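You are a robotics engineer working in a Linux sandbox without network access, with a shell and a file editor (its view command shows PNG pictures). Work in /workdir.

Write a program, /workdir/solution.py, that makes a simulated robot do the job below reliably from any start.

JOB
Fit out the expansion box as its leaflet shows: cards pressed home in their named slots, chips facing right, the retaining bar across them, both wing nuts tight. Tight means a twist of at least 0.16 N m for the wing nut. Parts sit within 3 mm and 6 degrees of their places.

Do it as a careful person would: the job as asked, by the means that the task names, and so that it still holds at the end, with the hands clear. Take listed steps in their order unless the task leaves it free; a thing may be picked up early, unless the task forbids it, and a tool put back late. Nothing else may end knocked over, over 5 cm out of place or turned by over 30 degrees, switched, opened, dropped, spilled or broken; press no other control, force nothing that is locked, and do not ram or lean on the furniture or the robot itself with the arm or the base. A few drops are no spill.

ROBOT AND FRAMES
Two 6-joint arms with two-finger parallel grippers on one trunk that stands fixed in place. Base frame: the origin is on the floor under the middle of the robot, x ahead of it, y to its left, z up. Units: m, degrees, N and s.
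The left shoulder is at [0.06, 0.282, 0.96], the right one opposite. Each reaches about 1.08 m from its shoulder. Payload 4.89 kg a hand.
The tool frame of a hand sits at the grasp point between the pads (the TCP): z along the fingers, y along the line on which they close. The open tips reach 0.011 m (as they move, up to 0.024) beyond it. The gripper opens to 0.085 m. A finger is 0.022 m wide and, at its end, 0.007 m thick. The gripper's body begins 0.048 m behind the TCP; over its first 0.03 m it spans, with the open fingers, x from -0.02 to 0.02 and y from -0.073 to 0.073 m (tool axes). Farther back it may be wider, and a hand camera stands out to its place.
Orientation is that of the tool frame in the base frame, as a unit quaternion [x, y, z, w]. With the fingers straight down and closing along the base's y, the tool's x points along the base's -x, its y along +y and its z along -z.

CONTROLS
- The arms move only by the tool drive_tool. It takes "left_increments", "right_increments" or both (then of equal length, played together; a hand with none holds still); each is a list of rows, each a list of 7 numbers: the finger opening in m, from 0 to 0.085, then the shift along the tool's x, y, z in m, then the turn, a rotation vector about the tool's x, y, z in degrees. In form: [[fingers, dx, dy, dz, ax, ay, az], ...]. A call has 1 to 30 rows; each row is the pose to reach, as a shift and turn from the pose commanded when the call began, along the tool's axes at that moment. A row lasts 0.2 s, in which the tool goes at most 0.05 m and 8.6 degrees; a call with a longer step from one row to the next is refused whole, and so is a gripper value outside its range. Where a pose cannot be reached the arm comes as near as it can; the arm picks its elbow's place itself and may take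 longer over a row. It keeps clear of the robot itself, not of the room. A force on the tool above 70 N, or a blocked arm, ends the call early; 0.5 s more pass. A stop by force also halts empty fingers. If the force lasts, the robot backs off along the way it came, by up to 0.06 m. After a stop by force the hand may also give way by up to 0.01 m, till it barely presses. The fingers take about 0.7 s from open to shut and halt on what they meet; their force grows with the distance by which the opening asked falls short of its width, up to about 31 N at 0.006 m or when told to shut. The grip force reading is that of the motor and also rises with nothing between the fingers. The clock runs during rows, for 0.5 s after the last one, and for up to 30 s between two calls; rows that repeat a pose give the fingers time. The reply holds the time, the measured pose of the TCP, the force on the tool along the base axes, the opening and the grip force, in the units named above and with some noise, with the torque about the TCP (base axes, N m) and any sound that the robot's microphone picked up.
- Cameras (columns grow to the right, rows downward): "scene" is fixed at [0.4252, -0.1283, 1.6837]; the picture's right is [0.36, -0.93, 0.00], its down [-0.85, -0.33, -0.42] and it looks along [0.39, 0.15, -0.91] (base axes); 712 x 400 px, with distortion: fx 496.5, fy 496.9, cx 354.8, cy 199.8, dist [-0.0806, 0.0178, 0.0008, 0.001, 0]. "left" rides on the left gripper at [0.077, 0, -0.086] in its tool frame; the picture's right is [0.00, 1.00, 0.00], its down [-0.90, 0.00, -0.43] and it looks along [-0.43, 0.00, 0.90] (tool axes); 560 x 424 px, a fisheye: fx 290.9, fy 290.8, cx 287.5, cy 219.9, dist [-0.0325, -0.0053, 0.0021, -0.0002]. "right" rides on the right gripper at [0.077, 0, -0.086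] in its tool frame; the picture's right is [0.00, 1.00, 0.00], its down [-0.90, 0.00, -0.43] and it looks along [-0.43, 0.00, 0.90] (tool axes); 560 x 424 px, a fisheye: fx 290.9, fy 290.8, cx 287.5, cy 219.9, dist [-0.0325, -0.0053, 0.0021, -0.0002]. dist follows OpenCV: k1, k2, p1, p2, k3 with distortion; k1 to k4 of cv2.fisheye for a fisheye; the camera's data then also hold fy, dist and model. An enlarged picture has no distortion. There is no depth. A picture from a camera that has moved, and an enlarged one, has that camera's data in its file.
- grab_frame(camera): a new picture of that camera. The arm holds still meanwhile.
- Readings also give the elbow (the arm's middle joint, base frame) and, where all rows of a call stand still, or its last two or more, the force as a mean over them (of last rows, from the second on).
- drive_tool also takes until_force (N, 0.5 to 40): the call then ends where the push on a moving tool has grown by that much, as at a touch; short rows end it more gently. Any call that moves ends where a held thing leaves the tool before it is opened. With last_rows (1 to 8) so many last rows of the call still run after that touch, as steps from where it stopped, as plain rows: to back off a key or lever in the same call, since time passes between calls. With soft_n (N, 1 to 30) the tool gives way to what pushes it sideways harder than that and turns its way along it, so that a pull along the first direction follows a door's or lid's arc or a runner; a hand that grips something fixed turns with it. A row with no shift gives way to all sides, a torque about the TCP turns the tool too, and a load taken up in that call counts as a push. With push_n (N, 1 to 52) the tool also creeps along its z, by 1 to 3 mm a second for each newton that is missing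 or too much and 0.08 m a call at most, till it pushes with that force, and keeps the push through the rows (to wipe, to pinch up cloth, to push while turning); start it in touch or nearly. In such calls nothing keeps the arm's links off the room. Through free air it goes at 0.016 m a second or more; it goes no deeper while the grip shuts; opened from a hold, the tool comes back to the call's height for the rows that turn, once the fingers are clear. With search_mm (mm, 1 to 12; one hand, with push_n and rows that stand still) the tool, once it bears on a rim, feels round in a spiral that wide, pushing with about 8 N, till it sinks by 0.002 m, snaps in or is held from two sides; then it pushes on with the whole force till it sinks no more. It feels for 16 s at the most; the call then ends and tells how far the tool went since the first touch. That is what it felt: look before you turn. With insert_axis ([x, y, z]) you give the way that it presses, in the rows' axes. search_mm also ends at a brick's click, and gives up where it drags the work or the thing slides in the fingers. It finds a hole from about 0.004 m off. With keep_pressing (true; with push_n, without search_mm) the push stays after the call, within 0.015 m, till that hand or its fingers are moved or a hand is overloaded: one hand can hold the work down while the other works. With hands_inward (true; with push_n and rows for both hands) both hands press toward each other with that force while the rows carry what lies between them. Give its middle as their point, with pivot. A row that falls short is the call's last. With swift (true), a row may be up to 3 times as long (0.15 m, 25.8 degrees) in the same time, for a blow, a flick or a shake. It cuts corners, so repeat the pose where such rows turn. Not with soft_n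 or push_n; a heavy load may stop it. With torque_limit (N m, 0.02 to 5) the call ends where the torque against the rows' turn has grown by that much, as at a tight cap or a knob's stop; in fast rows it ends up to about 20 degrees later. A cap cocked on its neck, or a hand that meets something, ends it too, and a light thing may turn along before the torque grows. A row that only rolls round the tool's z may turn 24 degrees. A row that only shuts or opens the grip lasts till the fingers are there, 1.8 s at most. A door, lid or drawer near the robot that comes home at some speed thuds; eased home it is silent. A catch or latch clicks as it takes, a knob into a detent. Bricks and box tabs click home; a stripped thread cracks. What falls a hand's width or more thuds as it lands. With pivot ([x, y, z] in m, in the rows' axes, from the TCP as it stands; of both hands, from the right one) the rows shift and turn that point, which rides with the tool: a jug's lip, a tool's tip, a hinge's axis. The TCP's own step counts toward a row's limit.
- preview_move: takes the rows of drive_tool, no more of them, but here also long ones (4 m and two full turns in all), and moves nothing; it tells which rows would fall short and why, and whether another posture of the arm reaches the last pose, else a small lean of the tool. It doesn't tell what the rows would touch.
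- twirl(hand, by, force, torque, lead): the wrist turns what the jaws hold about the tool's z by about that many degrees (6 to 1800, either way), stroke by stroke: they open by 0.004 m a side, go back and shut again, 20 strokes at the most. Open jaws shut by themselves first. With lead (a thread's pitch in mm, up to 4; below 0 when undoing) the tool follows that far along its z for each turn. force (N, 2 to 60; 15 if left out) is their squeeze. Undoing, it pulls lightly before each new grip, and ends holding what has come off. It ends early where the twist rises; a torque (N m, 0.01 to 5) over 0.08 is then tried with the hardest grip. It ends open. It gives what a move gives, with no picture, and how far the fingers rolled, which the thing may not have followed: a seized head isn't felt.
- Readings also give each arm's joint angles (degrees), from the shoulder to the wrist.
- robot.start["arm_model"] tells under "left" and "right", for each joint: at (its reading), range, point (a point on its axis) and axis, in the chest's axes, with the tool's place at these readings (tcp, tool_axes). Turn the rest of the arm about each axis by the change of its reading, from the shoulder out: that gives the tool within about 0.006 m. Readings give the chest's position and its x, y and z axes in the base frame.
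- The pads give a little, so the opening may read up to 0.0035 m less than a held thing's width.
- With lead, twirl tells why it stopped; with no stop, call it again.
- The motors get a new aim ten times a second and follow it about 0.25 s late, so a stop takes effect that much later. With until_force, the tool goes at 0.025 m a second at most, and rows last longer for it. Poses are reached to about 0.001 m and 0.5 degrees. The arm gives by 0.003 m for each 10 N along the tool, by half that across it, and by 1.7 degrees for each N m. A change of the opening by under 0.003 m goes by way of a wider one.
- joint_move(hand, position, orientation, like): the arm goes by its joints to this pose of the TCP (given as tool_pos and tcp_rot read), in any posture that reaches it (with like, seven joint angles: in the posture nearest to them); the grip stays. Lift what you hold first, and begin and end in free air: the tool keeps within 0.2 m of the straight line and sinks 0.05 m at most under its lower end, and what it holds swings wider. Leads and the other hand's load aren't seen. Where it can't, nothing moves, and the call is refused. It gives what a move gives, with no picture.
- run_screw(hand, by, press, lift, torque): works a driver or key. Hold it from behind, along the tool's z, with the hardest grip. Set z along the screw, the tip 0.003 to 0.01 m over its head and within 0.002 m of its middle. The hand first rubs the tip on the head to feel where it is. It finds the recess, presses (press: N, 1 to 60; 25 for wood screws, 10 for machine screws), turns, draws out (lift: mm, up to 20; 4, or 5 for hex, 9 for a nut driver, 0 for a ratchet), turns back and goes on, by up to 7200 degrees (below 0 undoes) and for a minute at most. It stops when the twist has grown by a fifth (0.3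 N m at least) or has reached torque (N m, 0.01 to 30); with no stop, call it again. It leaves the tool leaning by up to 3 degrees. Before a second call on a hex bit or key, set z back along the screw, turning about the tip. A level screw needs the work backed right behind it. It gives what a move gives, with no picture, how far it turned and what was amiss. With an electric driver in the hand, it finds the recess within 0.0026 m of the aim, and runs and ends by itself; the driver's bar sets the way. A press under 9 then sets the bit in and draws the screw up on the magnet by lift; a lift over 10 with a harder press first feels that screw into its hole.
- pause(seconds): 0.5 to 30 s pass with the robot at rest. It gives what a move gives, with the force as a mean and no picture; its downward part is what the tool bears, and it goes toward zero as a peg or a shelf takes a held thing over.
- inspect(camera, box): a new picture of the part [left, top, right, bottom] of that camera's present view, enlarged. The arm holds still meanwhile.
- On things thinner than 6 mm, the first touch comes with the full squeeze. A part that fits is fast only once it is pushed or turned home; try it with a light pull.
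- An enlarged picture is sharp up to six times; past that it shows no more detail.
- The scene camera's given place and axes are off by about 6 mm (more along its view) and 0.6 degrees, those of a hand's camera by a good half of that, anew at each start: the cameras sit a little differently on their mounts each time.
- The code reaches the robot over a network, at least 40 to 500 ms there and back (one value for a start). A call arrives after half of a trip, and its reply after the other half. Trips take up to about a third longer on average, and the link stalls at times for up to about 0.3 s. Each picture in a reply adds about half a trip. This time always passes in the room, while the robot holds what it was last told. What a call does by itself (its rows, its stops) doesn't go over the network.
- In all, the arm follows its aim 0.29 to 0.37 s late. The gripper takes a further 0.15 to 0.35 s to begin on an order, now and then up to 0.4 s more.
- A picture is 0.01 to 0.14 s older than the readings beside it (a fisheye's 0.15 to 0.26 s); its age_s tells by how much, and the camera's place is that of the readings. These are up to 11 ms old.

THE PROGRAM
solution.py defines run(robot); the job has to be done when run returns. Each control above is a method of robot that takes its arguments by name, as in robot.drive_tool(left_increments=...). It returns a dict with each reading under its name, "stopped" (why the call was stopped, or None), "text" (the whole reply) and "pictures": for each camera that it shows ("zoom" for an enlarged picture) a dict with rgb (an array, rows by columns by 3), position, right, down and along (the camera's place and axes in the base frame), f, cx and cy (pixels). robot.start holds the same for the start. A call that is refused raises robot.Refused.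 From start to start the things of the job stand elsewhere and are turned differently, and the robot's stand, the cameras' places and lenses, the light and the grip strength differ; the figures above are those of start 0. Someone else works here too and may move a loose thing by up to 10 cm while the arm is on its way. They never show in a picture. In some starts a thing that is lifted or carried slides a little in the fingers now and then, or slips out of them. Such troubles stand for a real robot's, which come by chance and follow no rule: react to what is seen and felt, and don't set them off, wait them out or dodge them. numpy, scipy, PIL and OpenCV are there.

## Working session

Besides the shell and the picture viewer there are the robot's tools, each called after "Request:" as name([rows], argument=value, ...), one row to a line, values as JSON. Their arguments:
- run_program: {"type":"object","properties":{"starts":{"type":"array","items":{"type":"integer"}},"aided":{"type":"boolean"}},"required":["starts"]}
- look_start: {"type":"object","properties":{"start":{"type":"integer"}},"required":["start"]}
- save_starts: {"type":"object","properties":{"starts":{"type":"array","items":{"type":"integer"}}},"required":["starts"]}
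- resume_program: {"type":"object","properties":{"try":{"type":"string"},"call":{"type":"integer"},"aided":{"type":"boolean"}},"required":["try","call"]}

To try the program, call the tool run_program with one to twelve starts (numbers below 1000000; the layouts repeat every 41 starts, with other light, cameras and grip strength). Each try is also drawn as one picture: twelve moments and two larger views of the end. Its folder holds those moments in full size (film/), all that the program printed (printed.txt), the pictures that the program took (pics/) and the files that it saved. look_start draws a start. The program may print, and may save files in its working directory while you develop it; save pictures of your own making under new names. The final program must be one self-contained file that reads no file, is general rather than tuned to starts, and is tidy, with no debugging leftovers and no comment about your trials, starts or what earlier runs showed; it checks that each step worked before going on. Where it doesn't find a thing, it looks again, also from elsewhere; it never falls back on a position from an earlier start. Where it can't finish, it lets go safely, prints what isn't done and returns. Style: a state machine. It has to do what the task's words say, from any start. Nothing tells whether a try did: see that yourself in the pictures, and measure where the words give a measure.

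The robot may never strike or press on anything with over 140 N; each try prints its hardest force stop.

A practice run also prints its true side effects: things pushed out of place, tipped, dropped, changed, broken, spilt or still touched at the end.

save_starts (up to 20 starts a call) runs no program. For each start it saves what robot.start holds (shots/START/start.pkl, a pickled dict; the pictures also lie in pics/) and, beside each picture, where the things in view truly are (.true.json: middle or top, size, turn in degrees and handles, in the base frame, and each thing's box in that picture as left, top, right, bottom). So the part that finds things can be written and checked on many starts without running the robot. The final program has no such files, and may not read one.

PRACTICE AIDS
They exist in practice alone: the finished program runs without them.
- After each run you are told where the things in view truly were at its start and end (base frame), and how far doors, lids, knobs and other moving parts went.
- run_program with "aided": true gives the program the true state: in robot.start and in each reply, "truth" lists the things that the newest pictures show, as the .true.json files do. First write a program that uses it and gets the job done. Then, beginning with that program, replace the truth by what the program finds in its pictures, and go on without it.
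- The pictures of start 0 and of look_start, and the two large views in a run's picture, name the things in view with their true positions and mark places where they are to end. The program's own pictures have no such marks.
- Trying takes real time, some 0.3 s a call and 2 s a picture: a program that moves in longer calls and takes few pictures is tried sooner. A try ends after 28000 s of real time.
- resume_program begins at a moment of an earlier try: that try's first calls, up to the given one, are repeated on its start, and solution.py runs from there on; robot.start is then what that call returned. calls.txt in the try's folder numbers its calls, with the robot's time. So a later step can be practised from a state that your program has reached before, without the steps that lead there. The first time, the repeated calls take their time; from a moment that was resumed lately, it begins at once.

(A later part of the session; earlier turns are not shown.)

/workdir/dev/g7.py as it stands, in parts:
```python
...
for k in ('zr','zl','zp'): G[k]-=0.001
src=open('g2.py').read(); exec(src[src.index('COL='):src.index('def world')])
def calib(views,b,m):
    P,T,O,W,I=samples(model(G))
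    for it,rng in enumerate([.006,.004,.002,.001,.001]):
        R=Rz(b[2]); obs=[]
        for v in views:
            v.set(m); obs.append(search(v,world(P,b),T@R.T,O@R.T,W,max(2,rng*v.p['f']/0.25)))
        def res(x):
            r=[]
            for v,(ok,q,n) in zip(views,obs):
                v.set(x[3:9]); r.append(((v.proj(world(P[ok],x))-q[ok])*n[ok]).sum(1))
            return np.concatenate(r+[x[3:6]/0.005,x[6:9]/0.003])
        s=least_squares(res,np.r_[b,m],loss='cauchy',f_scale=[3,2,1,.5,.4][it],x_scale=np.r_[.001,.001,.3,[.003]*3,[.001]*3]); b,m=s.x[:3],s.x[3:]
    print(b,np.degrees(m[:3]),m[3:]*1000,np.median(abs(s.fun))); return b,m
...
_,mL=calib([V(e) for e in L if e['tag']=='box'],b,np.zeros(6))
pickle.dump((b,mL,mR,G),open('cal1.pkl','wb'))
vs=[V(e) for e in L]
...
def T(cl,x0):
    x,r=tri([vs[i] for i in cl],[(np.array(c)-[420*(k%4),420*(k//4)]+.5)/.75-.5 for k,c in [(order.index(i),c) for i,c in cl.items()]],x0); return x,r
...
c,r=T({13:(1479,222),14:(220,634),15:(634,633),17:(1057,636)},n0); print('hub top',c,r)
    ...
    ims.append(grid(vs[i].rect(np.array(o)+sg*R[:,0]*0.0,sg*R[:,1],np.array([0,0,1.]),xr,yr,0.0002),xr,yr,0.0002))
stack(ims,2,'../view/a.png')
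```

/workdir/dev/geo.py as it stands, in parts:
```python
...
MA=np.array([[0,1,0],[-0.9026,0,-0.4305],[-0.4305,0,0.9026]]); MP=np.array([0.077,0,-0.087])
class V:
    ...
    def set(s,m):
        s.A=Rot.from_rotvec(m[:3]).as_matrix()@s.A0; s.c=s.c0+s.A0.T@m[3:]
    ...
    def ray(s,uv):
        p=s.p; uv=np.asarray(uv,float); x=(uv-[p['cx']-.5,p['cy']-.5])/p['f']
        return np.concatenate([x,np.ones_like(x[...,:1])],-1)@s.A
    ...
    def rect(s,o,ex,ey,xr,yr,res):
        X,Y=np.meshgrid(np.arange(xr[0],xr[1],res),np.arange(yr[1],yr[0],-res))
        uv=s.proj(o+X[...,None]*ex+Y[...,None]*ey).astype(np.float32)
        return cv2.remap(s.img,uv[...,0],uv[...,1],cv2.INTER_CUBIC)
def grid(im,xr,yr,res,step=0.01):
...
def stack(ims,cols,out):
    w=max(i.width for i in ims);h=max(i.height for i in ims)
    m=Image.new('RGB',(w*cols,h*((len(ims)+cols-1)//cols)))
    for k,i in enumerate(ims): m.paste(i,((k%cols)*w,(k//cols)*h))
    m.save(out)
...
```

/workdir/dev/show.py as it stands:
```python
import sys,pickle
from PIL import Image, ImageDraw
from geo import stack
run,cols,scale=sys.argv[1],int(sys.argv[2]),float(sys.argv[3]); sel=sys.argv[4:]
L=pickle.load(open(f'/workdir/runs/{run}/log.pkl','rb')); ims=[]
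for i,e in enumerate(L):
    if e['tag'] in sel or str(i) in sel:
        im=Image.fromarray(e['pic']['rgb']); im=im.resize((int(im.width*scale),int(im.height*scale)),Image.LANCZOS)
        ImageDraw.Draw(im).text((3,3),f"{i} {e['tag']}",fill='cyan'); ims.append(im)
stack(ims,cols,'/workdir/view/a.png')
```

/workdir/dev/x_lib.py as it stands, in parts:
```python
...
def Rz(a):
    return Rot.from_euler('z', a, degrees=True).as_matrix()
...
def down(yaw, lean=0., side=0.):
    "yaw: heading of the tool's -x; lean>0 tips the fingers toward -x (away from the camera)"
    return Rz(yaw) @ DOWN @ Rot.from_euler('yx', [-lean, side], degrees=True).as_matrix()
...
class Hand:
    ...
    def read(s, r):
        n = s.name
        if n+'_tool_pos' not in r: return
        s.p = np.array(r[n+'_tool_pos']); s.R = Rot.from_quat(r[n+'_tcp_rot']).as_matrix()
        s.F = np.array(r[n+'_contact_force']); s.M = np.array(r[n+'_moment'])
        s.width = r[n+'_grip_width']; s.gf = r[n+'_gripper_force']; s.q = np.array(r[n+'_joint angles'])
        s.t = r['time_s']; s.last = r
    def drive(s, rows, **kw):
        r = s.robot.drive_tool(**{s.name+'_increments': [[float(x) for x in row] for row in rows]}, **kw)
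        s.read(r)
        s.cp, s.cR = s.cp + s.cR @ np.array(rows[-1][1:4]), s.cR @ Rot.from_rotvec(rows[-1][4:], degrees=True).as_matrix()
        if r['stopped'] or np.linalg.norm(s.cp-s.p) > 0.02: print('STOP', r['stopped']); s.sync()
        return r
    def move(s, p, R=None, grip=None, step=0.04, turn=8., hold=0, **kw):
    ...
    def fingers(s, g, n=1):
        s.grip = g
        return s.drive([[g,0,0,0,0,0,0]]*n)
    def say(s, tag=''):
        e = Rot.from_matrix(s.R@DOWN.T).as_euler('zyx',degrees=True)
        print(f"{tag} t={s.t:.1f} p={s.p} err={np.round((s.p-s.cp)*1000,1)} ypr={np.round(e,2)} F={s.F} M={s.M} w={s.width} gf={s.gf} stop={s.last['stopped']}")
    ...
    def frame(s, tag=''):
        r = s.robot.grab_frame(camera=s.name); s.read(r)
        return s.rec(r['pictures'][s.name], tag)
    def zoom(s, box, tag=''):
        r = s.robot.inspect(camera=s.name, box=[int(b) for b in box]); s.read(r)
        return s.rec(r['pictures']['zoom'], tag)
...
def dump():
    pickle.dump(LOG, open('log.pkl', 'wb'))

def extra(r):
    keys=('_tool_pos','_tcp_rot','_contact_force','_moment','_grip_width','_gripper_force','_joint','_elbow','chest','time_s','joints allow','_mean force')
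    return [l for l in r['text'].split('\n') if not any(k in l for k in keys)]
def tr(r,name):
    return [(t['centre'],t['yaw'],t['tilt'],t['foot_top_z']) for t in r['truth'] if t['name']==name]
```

Request:
run_program(starts=[0], aided=true)

```text
start 0: the program ran to its end; ended at 101 s after 58 calls; force stops 0; side effects: none; picture: runs/007_start0/film.png
truly, at the start (base frame, m): expansion box middle [0.739, 0.086, 0.8], turned -97.0 degrees; retaining bar middle [0.744, 0.257, 0.759], turned 5.0 degrees; memory card middle [0.787, -0.206, 0.788], turned -70.0 degrees; video card middle [0.75, -0.103, 0.788], turned 110.0 degrees; sound card middle [0.799, -0.24, 0.788], turned -70.0 degrees; disk card middle [0.763, -0.139, 0.788], turned -70.0 degrees; printer card middle [0.774, -0.17, 0.788], turned 110.0 degrees; wing nut middle [0.706, 0.346, 0.748], turned -75.0 degrees; wing nut middle [0.763, 0.357, 0.748], turned 61.0 degrees; bar rest middle [0.744, 0.257, 0.747], turned -85.0 degrees; card holder middle [0.775, -0.171, 0.752], turned -70.0 degrees
truly, at the end (base frame, m): expansion box middle [0.739, 0.086, 0.8], turned -97.0 degrees; retaining bar middle [0.744, 0.257, 0.759], turned 5.0 degrees; memory card middle [0.757, 0.154, 0.812], turned -93.0 degrees; video card middle [0.75, -0.103, 0.788], turned 110.0 degrees; sound card middle [0.799, -0.24, 0.788], turned -70.0 degrees; disk card middle [0.763, -0.139, 0.788], turned -70.0 degrees; printer card middle [0.774, -0.17, 0.788], turned 110.0 degrees; wing nut middle [0.706, 0.346, 0.748], turned -75.0 degrees; wing nut middle [0.763, 0.357, 0.748], turned 61.0 degrees; bar rest middle [0.744, 0.257, 0.747], turned -85.0 degrees; expansion box leaflet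 middle [0.937, 0.031, 0.889], turned -90.0 degrees; folded club t-shirt middle [0.482, 0.688, 0.771], turned -89.0 degrees; folded club t-shirt middle [0.485, 0.692, 0.75], turned -91.0 degrees; card holder middle [0.775, -0.171, 0.752], turned -70.0 degrees
41, 0.835], -96.0, 2, [0.79, 0.879])]
down t=80.7 p=[0.7562 0.1532 0.8662] err=[ 0.9 -3.6 -1.8] ypr=[-5.96 -0.1  -0.35] F=[ 6.1 -4.5  9.7] M=[-0.22  0.18  0.21] w=0.0126 gf=31.1 stop=None
[] [([0.746, 0.154, 0.82], -95.0, 20, [0.76, 0.879])]
down t=82.3 p=[0.7579 0.1534 0.8636] err=[ 2.6 -3.4 -0.4] ypr=[-5.85 -0.33 -0.36] F=[ 7.9 -6.3 10.4] M=[-0.25  0.12  0.26] w=0.0126 gf=30.6 stop=None
[] [([0.747, 0.154, 0.818], -95.0, 22, [0.757, 0.878])]
down t=84.1 p=[0.7589 0.1533 0.8619] err=[ 3.6 -3.5  1.9] ypr=[-5.96 -0.55 -0.37] F=[ 9.1 -5.9 13.9] M=[-0.31  0.04  0.27] w=0.0126 gf=30.5 stop=None
[] [([0.747, 0.153, 0.816], -95.0, 24, [0.755, 0.878])]
down t=85.6 p=[0.7588 0.1534 0.8617] err=[ 3.5 -3.4  4.7] ypr=[-5.96 -0.9  -0.28] F=[10.1 -5.6 19.2] M=[-0.34 -0.02  0.27] w=0.0126 gf=30.6 stop=None
[] [([0.747, 0.153, 0.816], -95.0, 24, [0.755, 0.878])]
down t=87.0 p=[0.7589 0.1536 0.8616] err=[ 3.6 -3.2  7.6] ypr=[-5.96 -1.02 -0.28] F=[ 8.4 -6.5 23.3] M=[-0.36 -0.01  0.29] w=0.0126 gf=31.3 stop=None
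[] [([0.747, 0.154, 0.816], -95.0, 24, [0.755, 0.878])]
down t=88.5 p=[0.7588 0.1541 0.8614] err=[ 3.5 -2.7 10.4] ypr=[-5.85 -1.14 -0.17] F=[ 7.9 -5.5 28.2] M=[-0.37 -0.03  0.32] w=0.0126 gf=31.0 stop=None
[] [([0.747, 0.154, 0.816], -94.0, 24, [0.755, 0.878])]
down t=90.0 p=[0.7591 0.1542 0.8612] err=[ 3.8 -2.6 13.2] ypr=[-5.85 -1.25 -0.18] F=[ 7.2 -5.4 32.6] M=[-0.34 -0.08  0.27] w=0.0126 gf=31.0 stop=None
[] [([0.748, 0.154, 0.816], -94.0, 24, [0.754, 0.878])]
down t=91.5 p=[0.7597 0.1547 0.8607] err=[ 4.4 -2.1 15.7] ypr=[-5.85 -1.48 -0.19] F=[ 6.6 -5.7 36.9] M=[-0.36 -0.16  0.31] w=0.0129 gf=30.8 stop=None
[] [([0.748, 0.154, 0.816], -94.0, 24, [0.754, 0.877])]
down t=93.0 p=[0.7581 0.1543 0.8519] err=[ 2.8 -2.5  9.9] ypr=[-5.73 -1.02 -0.28] F=[ 3.5 -7.  29.2] M=[-0.39 -0.08  0.37] w=0.0123 gf=30.5 stop=None
[] [([0.749, 0.154, 0.816], -94.0, 24, [0.754, 0.877])]
down t=94.4 p=[0.7586 0.1543 0.8516] err=[ 3.3 -2.5 12.6] ypr=[-5.73 -1.02 -0.28] F=[ 3.9 -6.6 32.3] M=[-0.37  0.02  0.4 ] w=0.0123 gf=30.6 stop=None
[] [([0.749, 0.154, 0.815], -94.0, 24, [0.754, 0.877])]
down t=95.9 p=[0.7593 0.154  0.8513] err=[ 4.  -2.8 15.3] ypr=[-5.73 -1.03 -0.05] F=[ 5.5 -8.  36.5] M=[-0.33  0.04  0.39] w=0.0123 gf=30.7 stop=None
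[] [([0.75, 0.154, 0.815], -94.0, 24, [0.753, 0.877])]
open t=98.6 p=[0.76   0.1532 0.8512] err=[ 4.7 -3.6 15.2] ypr=[-5.39 -1.02 -0.28] F=[0.2 0.7 0.1] M=[-0.01  0.01 -0.01] w=0.0194 gf=0.1 stop=None
[([0.757, 0.154, 0.812], -93.0, 24, [0.751, 0.874])]
```

```bash
cd /workdir; cut -c1-200 runs/007_start0/printed.txt | head -40; cd dev; python3 show.py 007_start0 2 1.2 side
```

```text
cal t=2.0 p=[0.6817 0.169  0.9692] err=[ 1.7 -1.  -0.8] ypr=[ 0.  0. -0.] F=[-0.6 -0.6 -0.8] M=[-0.01 -0.05 -0.02] w=0.0851 gf=0.0 stop=None
cal t=4.6 p=[0.6803 0.0005 0.9689] err=[ 0.3  0.5 -1.1] ypr=[ 0.  0. -0.] F=[-0.2  0.7  0. ] M=[-0.01  0.03  0.  ] w=0.0851 gf=0.1 stop=None
cal t=6.9 p=[0.6203 0.0785 0.947 ] err=[ 0.3 -1.5 -3. ] ypr=[ 0.  0. -0.] F=[-0.9  0.4  0.2] M=[0.01 0.   0.  ] w=0.0851 gf=0.2 stop=None
cal t=9.2 p=[0.7301 0.0803 0.9482] err=[ 0.1  0.3 -1.8] ypr=[-0.01  9.76  0.12] F=[0.4 1.1 0.2] M=[-0.02  0.01  0.02] w=0.0851 gf=0.1 stop=None
cal t=13.0 p=[0.7195 0.1496 0.9496] err=[-0.5 -0.4 -0.4] ypr=[-79.77   0.18   0.15] F=[-1.  -0.6 -0.4] M=[-0.03 -0.03  0.02] w=0.0851 gf=0.1 stop=None
cal t=15.1 p=[0.7191 0.1994 0.9705] err=[-0.9 -0.6  0.5] ypr=[-79.77   0.    -0.  ] F=[ 0.4 -0.5  0.5] M=[-0.01 -0.01 -0.01] w=0.0851 gf=0.0 stop=None
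cal t=20.9 p=[0.7202 0.0397 0.9495] err=[ 0.2 -0.3 -0.5] ypr=[79.86  0.25 -0.06] F=[-1.  -0.5  0.5] M=[ 0.01  0.   -0.02] w=0.0851 gf=0.0 stop=None
cal t=23.0 p=[0.6607 0.0011 0.9701] err=[0.7 1.1 0.1] ypr=[79.86  0.   -0.  ] F=[ 0.4 -0.3 -0.1] M=[-0.03  0.01 -0.01] w=0.0851 gf=0.1 stop=None
cal t=26.8 p=[0.6394 0.0804 0.9501] err=[-0.6  0.4  0.1] ypr=[  0.   -20.04  -0.  ] F=[-0.2  0.8 -0.1] M=[-0.01 -0.01  0.02] w=0.0851 gf=0.2 stop=None
cal t=32.0 p=[0.7391 0.0795 0.9603] err=[-0.9 -0.5  0.3] ypr=[140.01  -0.18  -0.19] F=[ 0.5 -0.4  0.1] M=[ 0.03 -0.02  0.05] w=0.0851 gf=0.1 stop=None
above t=40.9 p=[ 0.787  -0.2064  0.8893] err=[ 0.  -0.4 -1.7] ypr=[19.92  0.11 -0.02] F=[ 0.1 -0.4  0.4] M=[ 0.   -0.03 -0.03] w=0.0301 gf=0.0 stop=None
at t=42.4 p=[ 0.7877 -0.2062  0.8389] err=[ 0.7 -0.2 -1.1] ypr=[19.92  0.11 -0.02] F=[-0.4  0.6  0.4] M=[0.02 0.01 0.01] w=0.0301 gf=0.1 stop=None
grip t=43.8 p=[ 0.7877 -0.2062  0.8391] err=[ 0.7 -0.2 -0.9] ypr=[19.92  0.   -0.  ] F=[0.4 0.3 0.5] M=[ 0.   -0.01  0.04] w=0.012 gf=31.3 stop=None
lift t=47.0 p=[ 0.7879 -0.2068  0.98  ] err=[ 0.9 -0.8  0. ] ypr=[19.92  0.11 -0.02] F=[-0.1 -0.6 -0.6] M=[0. 0. 0.] w=0.012 gf=31.2 stop=None
side t=55.3 p=[0.621  0.1317 1.0825] err=[ 1.   0.4 -0.8] ypr=[-90.18   0.   -55.02] F=[-0.4 -0.4  0.5] M=[-0.01  0.01 -0.02] w=0.0851 gf=0.1 stop=None
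over t=70.1 p=[0.7444 0.1409 0.981 ] err=[-10.9 -15.9   1. ] ypr=[-6.31 -0.35  0.1 ] F=[ 0.5  0.9 -0.3] M=[0.01 0.   0.  ] w=0.012 gf=30.9 stop=None
over t=71.8 p=[0.7443 0.1408 0.9129] err=[-11.  -16.    2.9] ypr=[-6.31 -0.35  0.1 ] F=[ 0.4  0.3 -0.1] M=[-0.03  0.02 -0.01] w=0.012 gf=31.1 stop=None
down t=74.2 p=[0.7438 0.1414 0.8982] err=[-11.5 -15.4   3.2] ypr=[-6.31 -0.35  0.1 ] F=[ 0.4 -0.4  0.1] M=[-0.01 -0.01 -0.01] w=0.012 gf=30.6 stop=None
[] [([0.744, 0.142, 0.847], -96.0, 0, [0.804, 0.89])]
down t=76.1 p=[0.7437 0.1412 0.8884] err=[-11.6 -15.6   3.4] ypr=[-6.31 -0.35  0.1 ] F=[-0.6 -0.9 -1.5] M=[-0.02  0.01  0.  ] w=0.012 gf=30.5 stop=None
[] [([0.744, 0.142, 0.837], -96.0, 0, [0.794, 0.881])]
STOP None
down t=78.0 p=[0.7455 0.1408 0.8852] err=[0. 0. 0.] ypr=[-6.31 -0.13  0.22] F=[ 5.   0.1 11.8] M=[0.05 0.34 0.02] w=0.012 gf=30.3 stop=None
[] [([0.744, 0.141, 0.835], -96.0, 2, [0.79, 0.879])]
down t=80.7 p=[0.7562 0.1532 0.8662] err=[ 0.9 -3.6 -1.8] ypr=[-5.96 -0.1  -0.35] F=[ 6.1 -4.5  9.7] M=[-0.22  0.18  0.21] w=0.0126 gf=31.1 stop=None
[] [([0.746, 0.154, 0.82], -95.0, 20, [0.76, 0.879])]
down t=82.3 p=[0.7579 0.1534 0.8636] err=[ 2.6 -3.4 -0.4] ypr=[-5.85 -0.33 -0.36] F=[ 7.9 -6.3 10.4] M=[-0.25  0.12  0.26] w=0.0126 gf=30.6 stop=None
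[] [([0.747, 0.154, 0.818], -95.0, 22, [0.757, 0.878])]
down t=84.1 p=[0.7589 0.1533 0.8619] err=[ 3.6 -3.5  1.9] ypr=[-5.96 -0.55 -0.37] F=[ 9.1 -5.9 13.9] M=[-0.31  0.04  0.27] w=0.0126 gf=30.5 stop=None
[] [([0.747, 0.153, 0.816], -95.0, 24, [0.755, 0.878])]
down t=85.6 p=[0.7588 0.1534 0.8617] err=[ 3.5 -3.4  4.7] ypr=[-5.96 -0.9  -0.28] F=[10.1 -5.6 19.2] M=[-0.34 -0.02  0.27] w=0.0126 gf=30.6 stop=None
[] [([0.747, 0.153, 0.816], -95.0, 24, [0.755, 0.878])]
down t=87.0 p=[0.7589 0.1536 0.8616] err=[ 3.6 -3.2  7.6] ypr=[-5.96 -1.02 -0.28] F=[ 8.4 -6.5 23.3] M=[-0.36 -0.01  0.29] w=0.0126 gf=31.3 stop=None
[] [([0.747, 0.154, 0.816], -95.0, 24, [0.755, 0.878])]
down t=88.5 p=[0.7588 0.1541 0.8614] err=[ 3.5 -2.7 10.4] ypr=[-5.85 -1.14 -0.17] F=[ 7.9 -5.5 28.2] M=[-0.37 -0.03  0.32] w=0.0126 gf=31.0 stop=None
[] [([0.747, 0.154, 0.816], -94.0, 24, [0.755, 0.878])]
down t=90.0 p=[0.7591 0.1542 0.8612] err=[ 3.8 -2.6 13.2] ypr=[-5.85 -1.25 -0.18] F=[ 7.2 -5.4 32.6] M=[-0.34 -0.08  0.27] w=0.0126 gf=31.0 stop=None
[] [([0.748, 0.154, 0.816], -94.0, 24, [0.754, 0.878])]
down t=91.5 p=[0.7597 0.1547 0.8607] err=[ 4.4 -2.1 15.7] ypr=[-5.85 -1.48 -0.19] F=[ 6.6 -5.7 36.9] M=[-0.36 -0.16  0.31] w=0.0129 gf=30.8 stop=None
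[] [([0.748, 0.154, 0.816], -94.0, 24, [0.754, 0.877])]
```

View /workdir/view/a.png

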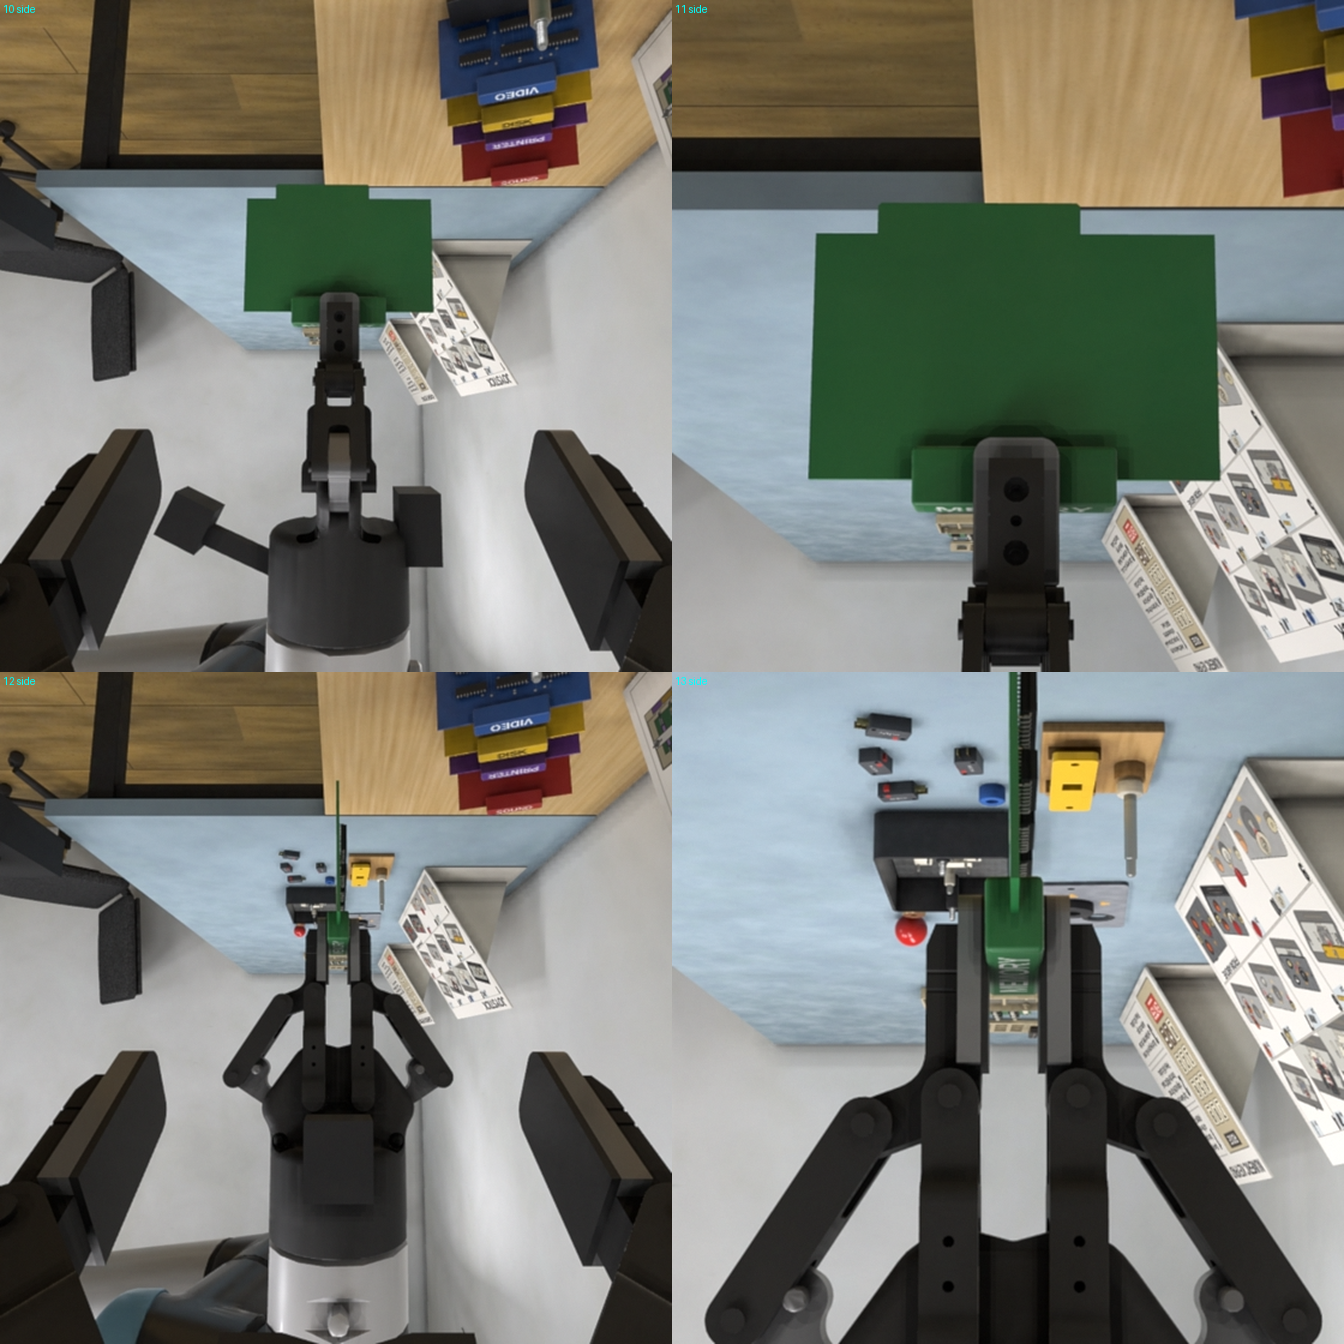

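```bash
cd /workdir/dev; cat > g8.py <<'E'
from geo import *
b,mL,mR,G=pickle.load(open('cal1.pkl','rb'))
L=pickle.load(open('../runs/007_start0/log.pkl','rb'))
src=open('g2.py').read(); exec(src[src.index('COL='):src.index('def world')])
src=open('g7.py').read(); exec(src[src.index('def calib'):src.index('_,mR=')])
vs=[V(e) for e in L if e['tag']=='box']
b1,m1=calib(vs,b,mL)
for v in vs:
    d=v.c0-(v.e['p']+v.A0.T@MA@MP); print(np.round(d*1000,2), np.round(Rot.from_matrix(v.A0.T@MA@v.e['R'].T).as_rotvec(degrees=True),2))
    v.c0=v.e['p']+v.A0.T@MA@MP
calib(vs,b,mL)
vs=[V(e) for e in L if e['tag']=='side']
for v in vs: v.set(m1)
ims=[]; o=np.array([.62,-.05,1.02])
xr=(-.11,.075);yr=(-.1,.13)
ims.append(grid(vs[0].rect(o,np.array([1.,0,0]),np.array([0,0,1.]),xr,yr,0.00028),xr,yr,0.00028))
xr=(-.08,.08)
ims.append(grid(vs[2].rect(o,np.array([1.,0,0]),np.array([0,0,1.]),xr,yr,0.00028),xr,yr,0.00028))
stack(ims,2,'../view/a.png')
for u in [(879,203),(1079,205),(816,234),(1214,236),(809,478),(1220,480),(912,448),(1117,449)]:
    d=vs[1].ray((np.array(u)-[672,0]+.5)/1.2-.5); p=vs[1].c+d*(-.05+.0008-vs[1].c[1])/d[1]; print(np.round((p-o)*1000,1))
E
python3 g8.py
```

```text
[  0.7468   0.0856 -96.8577] [ 0.13   -0.0409  0.0726] [-1.4339 -1.7004  1.9398] 0.17656736887330277
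[-0.38  0.93 -0.59] [-0.03 -0.01  0.05]
[-0.09  1.15 -0.69] [-0.03 -0.01  0.07]
[-0.27  0.93 -0.28] [-0.02 -0.02  0.04]
[-0.78  0.87 -0.47] [-0.06  0.07 -0.01]
[-0.36  0.74 -0.51] [ 0.06 -0.01  0.01]
[-0.83  0.3  -0.38] [-0.01 -0.02 -0.02]
[-0.55  1.06 -0.29] [ 0.02 -0.07  0.1 ]
[-0.67  1.18 -0.54] [-0.03 -0.01  0.11]
[-0.32  0.78 -0.27] [0.04 0.06 0.08]
[-0.88  0.9  -0.45] [ 0.06  0.04 -0.01]
[  0.7475   0.0848 -96.9175] [ 0.1811 -0.0181  0.0213] [-1.2552 -1.945   2.4161] 0.15937985306389862
[-38.4   0.8 -93.4]
[ 17.3   0.8 -92.8]
[-55.7   0.8 -84.3]
[ 54.6   0.8 -83.6]
[-55.6   0.8 -15.2]
[ 54.1   0.8 -14.6]
[-28.2   0.8 -23.4]
[ 26.8   0.8 -23.1]
```

View /workdir/view/a.png

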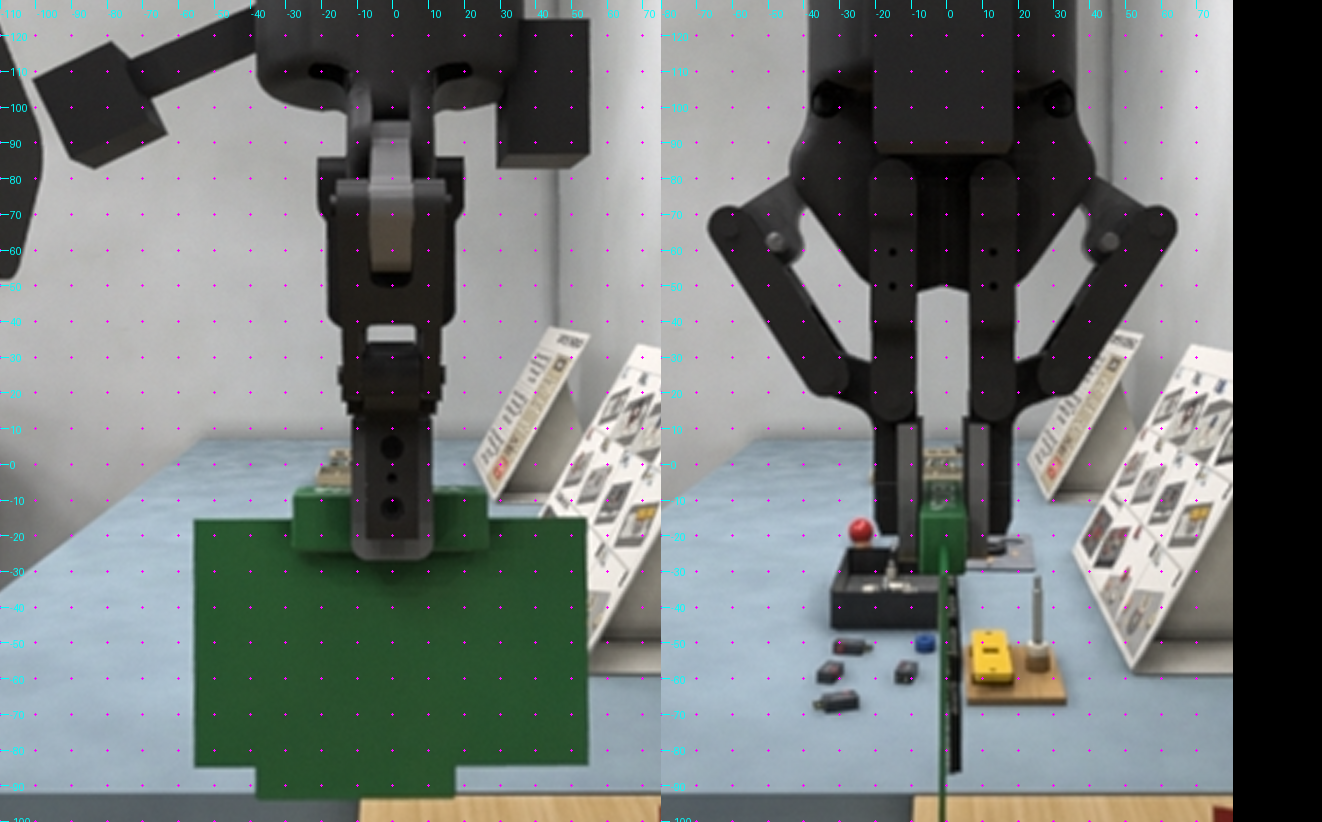

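```bash
cd /workdir/dev; cat > lay.py <<'E'
import json,pickle,numpy as np,os
def layout(s):
    th={}
    for c in ['scene','left','right']:
        for t in json.load(open(f'/workdir/shots/{s}/pics/000_{c}.true.json'))['things']:
            th[(t['name'],tuple(t['centre']))]=t
    T={}
    for k,t in sorted(th.items()): T.setdefault(t['name'],[]).append(t)
    b=T['expansion box'][0]; a=np.radians(b['yaw']); b['origin']=np.array(b['centre'][:2])+0.0085*np.array([-np.sin(a),np.cos(a)])
    return T
def start(s): return pickle.load(open(f'/workdir/shots/{s}/start.pkl','rb'))
E
cat > r1.py <<'E'
from lay import *
d=start(0)
for h in ('left','right'):
    P=np.array(d['arm_model'][h]['point']); ax=np.array(d['arm_model'][h]['axis']); n=ax[1]
    pl=lambda v:np.linalg.norm(v-n*(v@n))
    print(pl(P[3]-P[1]),pl(P[4]-P[3]),(P[5]-P[0])@n,(P[6]-P[5])@ax[5],(P[5]-d['arm_model'][h]['tcp'])[2])
def slack(p,z,side):
    r=np.hypot(p[0]-.06,p[1]-side*.42); x=np.sqrt(r*r-.133**2)-.1
    return 0.817-np.hypot(x,z+.242-.96)
for s in range(40):
    T=layout(s); b=T['expansion box'][0]; a=np.radians(b['yaw']); ex=np.array([np.cos(a),np.sin(a)])
    f=lambda p,z:'%4.0f/%4.0f'%(slack(p,z,1)*1000,slack(p,z,-1)*1000)
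    lf=T.get('expansion box leaflet')
    print('%2d'%s,'posts',*[f(b['origin']+k*.104*ex,.89) for k in(-1,1)],'| slots',*[f(b['origin']+k*.072*ex,.91) for k in(-1,0,1)],'| vid,snd',f(T['video card'][0]['centre'],.87),f(T['sound card'][0]['centre'],.87),'| bar',f(T['retaining bar'][0]['centre'],.78),'nuts',*[f(n['centre'],.77) for n in T['wing nut']])
E
python3 r1.py
```

```text
0.42504082396312226 0.39208309026995936 -0.13402250999999998 0.09997037999999997 0.242
0.42500456698343797 0.392031885493718 0.13395975000000002 -0.09996521999999997 0.2421
 0 posts  168/ -19  102/ 121 | slots  156/   0  136/  50  111/  97 | vid,snd   46/ 152  -78/ 151 | bar  223/ -38 nuts  278/ -78  222/-124
 1 posts   57/ -19  -58/  56 | slots   37/ -10   -0/  19  -42/  43 | vid,snd  -67/ 140 -161/ 174 | bar  107/ -55 nuts  212/ -82   15/-228
 2 posts  133/  28   15/ 116 | slots  112/  40   73/  73   30/ 100 | vid,snd  -55/ 138 -135/ 190 | bar  227/  29 nuts  200/ -85  167/-208
 3 posts   78/  -5   -3/ 113 | slots   63/  11   38/  53    8/  92 | vid,snd  -67/ 154 -175/ 167 | bar  170/  -9 nuts  201/-126  -15/-197
 4 posts  139/  32   65/ 168 | slots  126/  50  103/  98   75/ 143 | vid,snd    5/ 195  -94/ 233 | bar  202/  -8 nuts  319/ -77  153/-110
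 5 posts  204/  26   99/ 138 | slots  185/  41  151/  82  113/ 118 | vid,snd    3/ 144 -114/ 152 | bar  210/ -75 nuts  289/-131  199/-203
 6 posts  -94/ 366 -145/ 487 | slots -103/ 379 -119/ 424 -139/ 462 | vid,snd -187/ 535 -255/ 536 | bar -103/ 262 nuts   55/ 314   13/ 224
 7 posts   85/ 128  199/  27 | slots  100/ 110  141/  78  178/  41 | vid,snd   50/ 179  -37/ 241 | bar  152/-113 nuts  301/ -52  254/-121
 8 posts  137/  89  -13/ 140 | slots  110/  95   60/ 115    7/ 130 | vid,snd  -25/ 243 -144/ 249 | bar  190/  61 nuts  248/ -49  120/-197
 9 posts   95/  92  -48/ 149 | slots   70/  99   22/ 122  -29/ 138 | vid,snd -147/ 147 -259/ 145 | bar  101/ -10 nuts   86/ -85   26/-180
10 posts  -23/  53  116/   0 | slots   -4/  43   46/  28   92/   7 | vid,snd -129/  76 -247/  65 | bar   78/-126 nuts  240/ -65   10/-255
11 posts  178/ -20   26/  17 | slots  151/ -15  100/   0   46/  10 | vid,snd    9/ 132  -96/ 160 | bar  171/-154 nuts  245/-168    0/-289
12 posts  -11/ -26  -85/  87 | slots  -24/ -11  -47/  30  -75/  67 | vid,snd -138/ 133 -227/ 164 | bar   68/ -32 nuts  134/-112   63/-100
13 posts  395/-199  559/ -14 | slots  413/-174  472/-109  524/ -46 | vid,snd  403/ -10  264/ -47 | bar  596/-144 nuts  591/-225  532/-276
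14 posts  142/  53   66/ 190 | slots  128/  71  105/ 120   76/ 165 | vid,snd    8/ 263 -136/ 197 | bar  191/   5 nuts  286/ -85   31/-194
15 posts    1/ 540 -188/ 381 | slots  -31/ 507  -96/ 456 -162/ 399 | vid,snd -103/ 577 -190/ 580 | bar  -29/ 406 nuts  -27/ 270 -135/ 169
16 posts  100/  26  -10/ 119 | slots   81/  39   45/  73    5/ 103 | vid,snd  -81/ 112 -195/ 112 | bar  137/ -15 nuts  192/ -35  -33/-170
17 posts  -92/ 394 -189/ 469 | slots -109/ 402 -140/ 432 -176/ 452 | vid,snd -141/ 579 -241/ 550 | bar  -49/ 335 nuts   -1/ 212  -93/ 198
18 posts  155/ -25  130/ 144 | slots  149/  -3  144/  57  132/ 114 | vid,snd   39/ 223  -79/ 238 | bar  210/ -73 nuts  250/-149  123/-255
19 posts  141/ 123  -13/ 173 | slots  114/ 128   62/ 149    8/ 164 | vid,snd  -37/ 247 -134/ 283 | bar  174/  63 nuts  159/ -59   57/-146
20 posts  165/ 118   51/ 227 | slots  145/ 132  107/ 172   66/ 207 | vid,snd  -32/ 285 -165/ 261 | bar  186/  52 nuts  273/ -22  100/ -75
21 posts  153/ 103   -5/ 146 | slots  125/ 108   72/ 126   16/ 137 | vid,snd  -19/ 228 -142/ 225 | bar  187/  51 nuts  327/  36  172/ -56
22 posts  486/-150  391/ -63 | slots  466/-138  438/-106  401/ -78 | vid,snd  326/ -48  236/   9 | bar  581/-158 nuts  572/-249  455/-321
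23 posts  112/  -8   75/ 152 | slots  104/  13   95/  70   79/ 123 | vid,snd   -1/ 165 -107/ 191 | bar  246/ -11 nuts  234/-105  103/-144
24 posts   37/ -90  -10/  47 | slots   28/ -72   15/ -23   -4/  23 | vid,snd  -28/ 107 -108/ 161 | bar  120/-159 nuts  211/-196   49/-298
25 posts   98/   8  -45/  55 | slots   73/  14   25/  32  -26/  46 | vid,snd -107/  65 -204/  88 | bar  143/ -39 nuts  236/ -70  134/-112
26 posts  153/  61   46/ 169 | slots  134/  75   99/ 115   60/ 150 | vid,snd   -9/ 189 -105/ 231 | bar   97/-104 nuts  312/ -12  236/-131
27 posts   17/ -72  -67/  30 | slots    2/ -58  -24/ -21  -55/  12 | vid,snd  -69/ 126 -135/ 192 | bar   75/-145 nuts  215/-121   38/-289
28 posts  -72/ 432 -186/ 488 | slots  -91/ 436 -129/ 460 -170/ 474 | vid,snd -202/ 557 -250/ 561 | bar  -29/ 399 nuts   62/ 366 -102/ 256
29 posts  189/   5   71/  97 | slots  168/  17  130/  51   87/  81 | vid,snd   26/ 121  -51/ 186 | bar  204/ -59 nuts  292/ -95  204/-148
30 posts  159/ -48  124/ 113 | slots  152/ -26  143/  30  128/  84 | vid,snd  126/ 205   17/ 249 | bar  252/ -95 nuts  282/-168   73/-254
31 posts   87/  47  152/ -83 | slots   95/  25  121/ -19  140/ -66 | vid,snd  -24/  97 -148/  85 | bar  119/-191 nuts  163/-215  121/-270
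32 posts  178/ -29  104/ 103 | slots  164/ -11  142/  36  113/  80 | vid,snd   18/ 121  -87/ 150 | bar  137/-135 nuts  285/ -98  130/-202
33 posts   -3/ 133  177/ 126 | slots   21/ 130   83/ 131  145/ 125 | vid,snd   22/ 268  -90/ 292 | bar  187/  29 nuts  299/ -39   83/-143
34 posts  173/ 146   43/ 240 | slots  150/ 158  107/ 193   60/ 223 | vid,snd  -24/ 258 -155/ 239 | bar  210/  71 nuts  368/  19  280/ -26
35 posts  126/-108   43/  -1 | slots  111/ -94   85/ -55   54/ -20 | vid,snd  -32/  24  -91/  97 | bar  175/-154 nuts  134/-254  -36/-384
36 posts   69/ -24  -17/  86 | slots   54/  -9   26/  31   -6/  66 | vid,snd  -77/ 115 -130/ 194 | bar  109/ -60 nuts  176/ -79  183/-132
37 posts  147/ -46   68/  76 | slots  133/ -30  108/  14   78/  54 | vid,snd   29/ 110  -64/ 157 | bar  174/ -91 nuts  217/-168   28/-325
38 posts   36/  81  132/ -25 | slots   48/  62   84/  28  115/ -10 | vid,snd    9/ 165  -74/ 225 | bar  125/ -98 nuts  239/-170  169/-146
39 posts   96/ -43   69/ 118 | slots   91/ -22   84/  35   71/  89 | vid,snd   30/ 200  -91/ 208 | bar  210/ -60 nuts  153/-220   99/-208
```

```bash
cd /workdir/dev; python3 - <<'E'
s=open('x_lib.py').read()
s=s.replace("np.linalg.norm(s.cp-s.p) > 0.02:","(np.linalg.norm(s.cp-s.p) > 0.005 and np.linalg.norm(s.F)<4):")
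s+='''
def settle(h, target, pt, n=4, tol=0.0003, say=True):
    for k in range(n):
        e = np.array(target) - (h.p + h.R @ np.array(pt))
        if say: print('   settle', np.round(e*1000,2))
        if np.linalg.norm(e[:2]) < tol and abs(e[2])<3*tol: break
        if k<n-1: h.move(h.cp+e*0.8, hold=1)
def ynear(a, b): return b+(a-b+180)%360-180
def turn_to(h, p, y0, y1, lean=0):
    p0=h.cp.copy(); n=int(abs(y1-y0)//120)+1
    for k in range(1,n+1): h.move(p0+(np.array(p)-p0)*k/n, down(y0+(y1-y0)*k/n, lean))
'''
open('x_lib.py','w').write(s)
E
cat > e4.py <<'E'
B = np.array([0.7475,0.0848,0.74]); Y=-96.9
def card(R, name, P, yaw0, slot, yaw1, lean, fine):
    g=np.array([0,0,0.016]); P=np.array([*P,0.823])
    turn_to(R,P-down(yaw0,lean)@g+[0,0,0.10],R.yaw,yaw0,lean); R.move(P-down(yaw0,lean)@g+[0,0,0.03],grip=0.03)
    settle(R,P+[0,0,.03],g)
    R.move(R.cp-[0,0,.03]); R.fingers(0,1); R.say('grip')
    R.move(R.cp+[0,0,0.03],step=0.01); R.move(R.cp+[0,0,0.10]); R.say('lift')
    S=B+Rz(Y)@[0.036*(slot-2),0,0.094]
    turn_to(R,S-down(yaw1,lean)@g+[0,0,0.12],yaw0,yaw1,lean); R.yaw=yaw1
    R.move(S-down(yaw1,lean)@g+[0,0,0.05],hold=1); R.say('over'); print(tr(R.last,name), S)
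    bt=g+down(yaw1,lean).T@[0,0,-0.069]
    settle(R,S+[0,0,0.05-0.069],bt); R.zoom([140,60,420,340],'over'); print(tr(R.last,name))
    c0=R.cp.copy()
    for z in ([0.03,0.016,0.012,0.009,0.006,0.003,0,-0.003,-0.006,-0.009,-0.012] if fine else [0.012,0,-.006,-.012]):
        r=R.move(c0+[0,0,z-0.05],step=0.004,hold=2); print(z,'h',round((R.p+R.R@g)[2]-S[2],4),R.last['right_mean force'],R.M,extra(r), tr(r,name))
        if R.F[2]>45 or r['stopped']: break
    R.move(c0+[0,0,-0.05]); R.fingers(0.02,1); R.move(R.cp+[0,0,0.06],hold=1); R.frame('after'); print(tr(R.last,name))
def run(robot):
    L, R = Hand(robot,'left'), Hand(robot,'right')
    try:
        L.move([0.55,0.45,1.0],down(0)); R.yaw=0
        card(R,'memory card',[0.7872,-0.2065],20,0,Y+90,15,True)
        card(R,'video card',[0.7495,-0.1015],20,1,Y+270,0,True)
    finally: dump()
E
cat x_lib.py e4.py > ../solution.py
```

```text
(no output)
```

Request:
run_program(starts=[0], aided=true)

```text
start 0: the program ran to its end; ended at 96 s after 62 calls; force stops 0; side effects: none; picture: runs/008_start0/film.png
truly, at the start (base frame, m): expansion box middle [0.739, 0.086, 0.8], turned -97.0 degrees; retaining bar middle [0.744, 0.257, 0.759], turned 5.0 degrees; memory card middle [0.787, -0.206, 0.788], turned -70.0 degrees; video card middle [0.75, -0.103, 0.788], turned 110.0 degrees; sound card middle [0.799, -0.24, 0.788], turned -70.0 degrees; disk card middle [0.763, -0.139, 0.788], turned -70.0 degrees; printer card middle [0.774, -0.17, 0.788], turned 110.0 degrees; wing nut middle [0.706, 0.346, 0.748], turned -75.0 degrees; wing nut middle [0.763, 0.357, 0.748], turned 61.0 degrees; bar rest middle [0.744, 0.257, 0.747], turned -85.0 degrees; card holder middle [0.775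, -0.171, 0.752], turned -70.0 degrees
truly, at the end (base frame, m): expansion box middle [0.739, 0.086, 0.8], turned -97.0 degrees; retaining bar middle [0.744, 0.257, 0.759], turned 5.0 degrees; memory card middle [0.756, 0.156, 0.801], turned -97.0 degrees; video card middle [0.752, 0.121, 0.801], turned -97.0 degrees; sound card middle [0.799, -0.24, 0.788], turned -70.0 degrees; disk card middle [0.763, -0.139, 0.788], turned -70.0 degrees; printer card middle [0.774, -0.17, 0.788], turned 110.0 degrees; wing nut middle [0.706, 0.346, 0.748], turned -75.0 degrees; wing nut middle [0.763, 0.357, 0.748], turned 61.0 degrees; expansion box leaflet middle [0.937, 0.031, 0.889], turned -90.0 degrees; bar rest middle [0.744, 0.257, 0.747], turned -85.0 degrees; card holder middle [0.775, -0.171, 0.752], turned -70.0 degrees; folded club t-shirt middle [0.482, 0.688, 0.771], turned -89.0 degrees; folded club t-shirt middle [0.485, 0.692, 0.75], turned -91.0 degrees
-97.0, 0, [0.758, 0.844])]
-0.006 h 0.0018 [-1.08, -0.83, 15.64] [-0.11  0.18  0.  ] [] [([0.756, 0.156, 0.801], -97.0, 0, [0.758, 0.844])]
-0.009 h 0.0018 [-2.12, -0.18, 18.66] [-0.08  0.18  0.02] [] [([0.756, 0.156, 0.801], -97.0, 0, [0.758, 0.844])]
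-0.012 h 0.0017 [-4.04, -1.22, 23.46] [-0.1   0.15  0.01] [] [([0.756, 0.156, 0.801], -97.0, 0, [0.758, 0.844])]
[([0.756, 0.156, 0.801], -97.0, 0, [0.758, 0.844])]
   settle [-1.23  0.86  0.2 ]
   settle [ 0.57 -0.94 -0.  ]
   settle [0.37 0.36 0.2 ]
   settle [-0.53 -0.04 -0.9 ]
grip t=59.1 p=[ 0.7506 -0.1022  0.8381] err=[ 1.3 -0.9 -1.2] ypr=[20.15 -0.11  0.02] F=[-0.6 -0.4 -0.2] M=[-0.04 -0.01 -0.04] w=0.0121 gf=30.9 stop=None
lift t=62.3 p=[ 0.7492 -0.1018  0.9691] err=[-0.1 -0.5 -0.2] ypr=[20.15 -0.09  0.13] F=[ 0.4 -0.2 -0.8] M=[ 0.02  0.01 -0.01] w=0.0121 gf=31.4 stop=None
over t=69.5 p=[0.7523 0.1215 0.9006] err=[0.5 1.  0.6] ypr=[173.12   0.    -0.  ] F=[-0.6  0.4 -0.2] M=[-0.02 -0.01  0.02] w=0.0121 gf=30.4 stop=None
[([0.753, 0.122, 0.85], -97.0, 1, [0.807, 0.893])] [0.7518 0.1205 0.834 ]
   settle [-0.48 -0.96 -0.6 ]
   settle [ 0.22 -0.56 -0.  ]
   settle [-0.38  0.44  0.3 ]
   settle [-0.38  0.44  0.3 ]
[([0.753, 0.12, 0.85], -97.0, 1, [0.806, 0.893])]
0.03 h 0.0297 [0.23, 0.27, -0.54] [ 0.01 -0.02  0.01] [] [([0.752, 0.12, 0.829], -97.0, 1, [0.786, 0.873])]
0.016 h 0.0153 [0.1, -0.02, -0.5] [0.01 0.01 0.01] [] [([0.752, 0.12, 0.815], -97.0, 0, [0.772, 0.858])]
0.012 h 0.0113 [0.11, 0.69, -0.53] [ 0.01 -0.01  0.03] [] [([0.751, 0.12, 0.811], -97.0, 1, [0.768, 0.854])]
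0.009 h 0.0079 [-0.06, 0.23, -0.51] [0.01 0.02 0.03] [] [([0.751, 0.12, 0.808], -97.0, 0, [0.765, 0.851])]
0.006 h 0.0057 [-0.1, 0.46, -0.38] [ 0.03  0.02 -0.01] [] [([0.751, 0.12, 0.805], -97.0, 0, [0.762, 0.849])]
0.003 h 0.0025 [-0.04, 0.3, -0.48] [-0.02  0.01  0.02] [] [([0.751, 0.12, 0.802], -97.0, 0, [0.759, 0.845])]
0 h 0.0014 [0.27, 0.4, 3.65] [-0.05  0.06  0.  ] ['heard: snap'] [([0.752, 0.12, 0.801], -97.0, 0, [0.758, 0.844])]
-0.003 h 0.0014 [-0.98, -0.15, 8.64] [-0.1   0.12  0.  ] [] [([0.752, 0.12, 0.801], -97.0, 0, [0.758, 0.844])]
-0.006 h 0.0014 [-1.72, -0.73, 13.51] [-0.11  0.21 -0.01] [] [([0.752, 0.121, 0.801], -97.0, 0, [0.758, 0.844])]
-0.009 h 0.0014 [-2.84, -2.02, 18.69] [-0.13  0.27 -0.01] [] [([0.752, 0.121, 0.801], -97.0, 0, [0.758, 0.844])]
-0.012 h 0.0013 [-4.09, -0.87, 23.95] [-0.1   0.27  0.03] [] [([0.752, 0.121, 0.801], -97.0, 0, [0.758, 0.844])]
[([0.752, 0.121, 0.801], -97.0, 0, [0.758, 0.844])]
```

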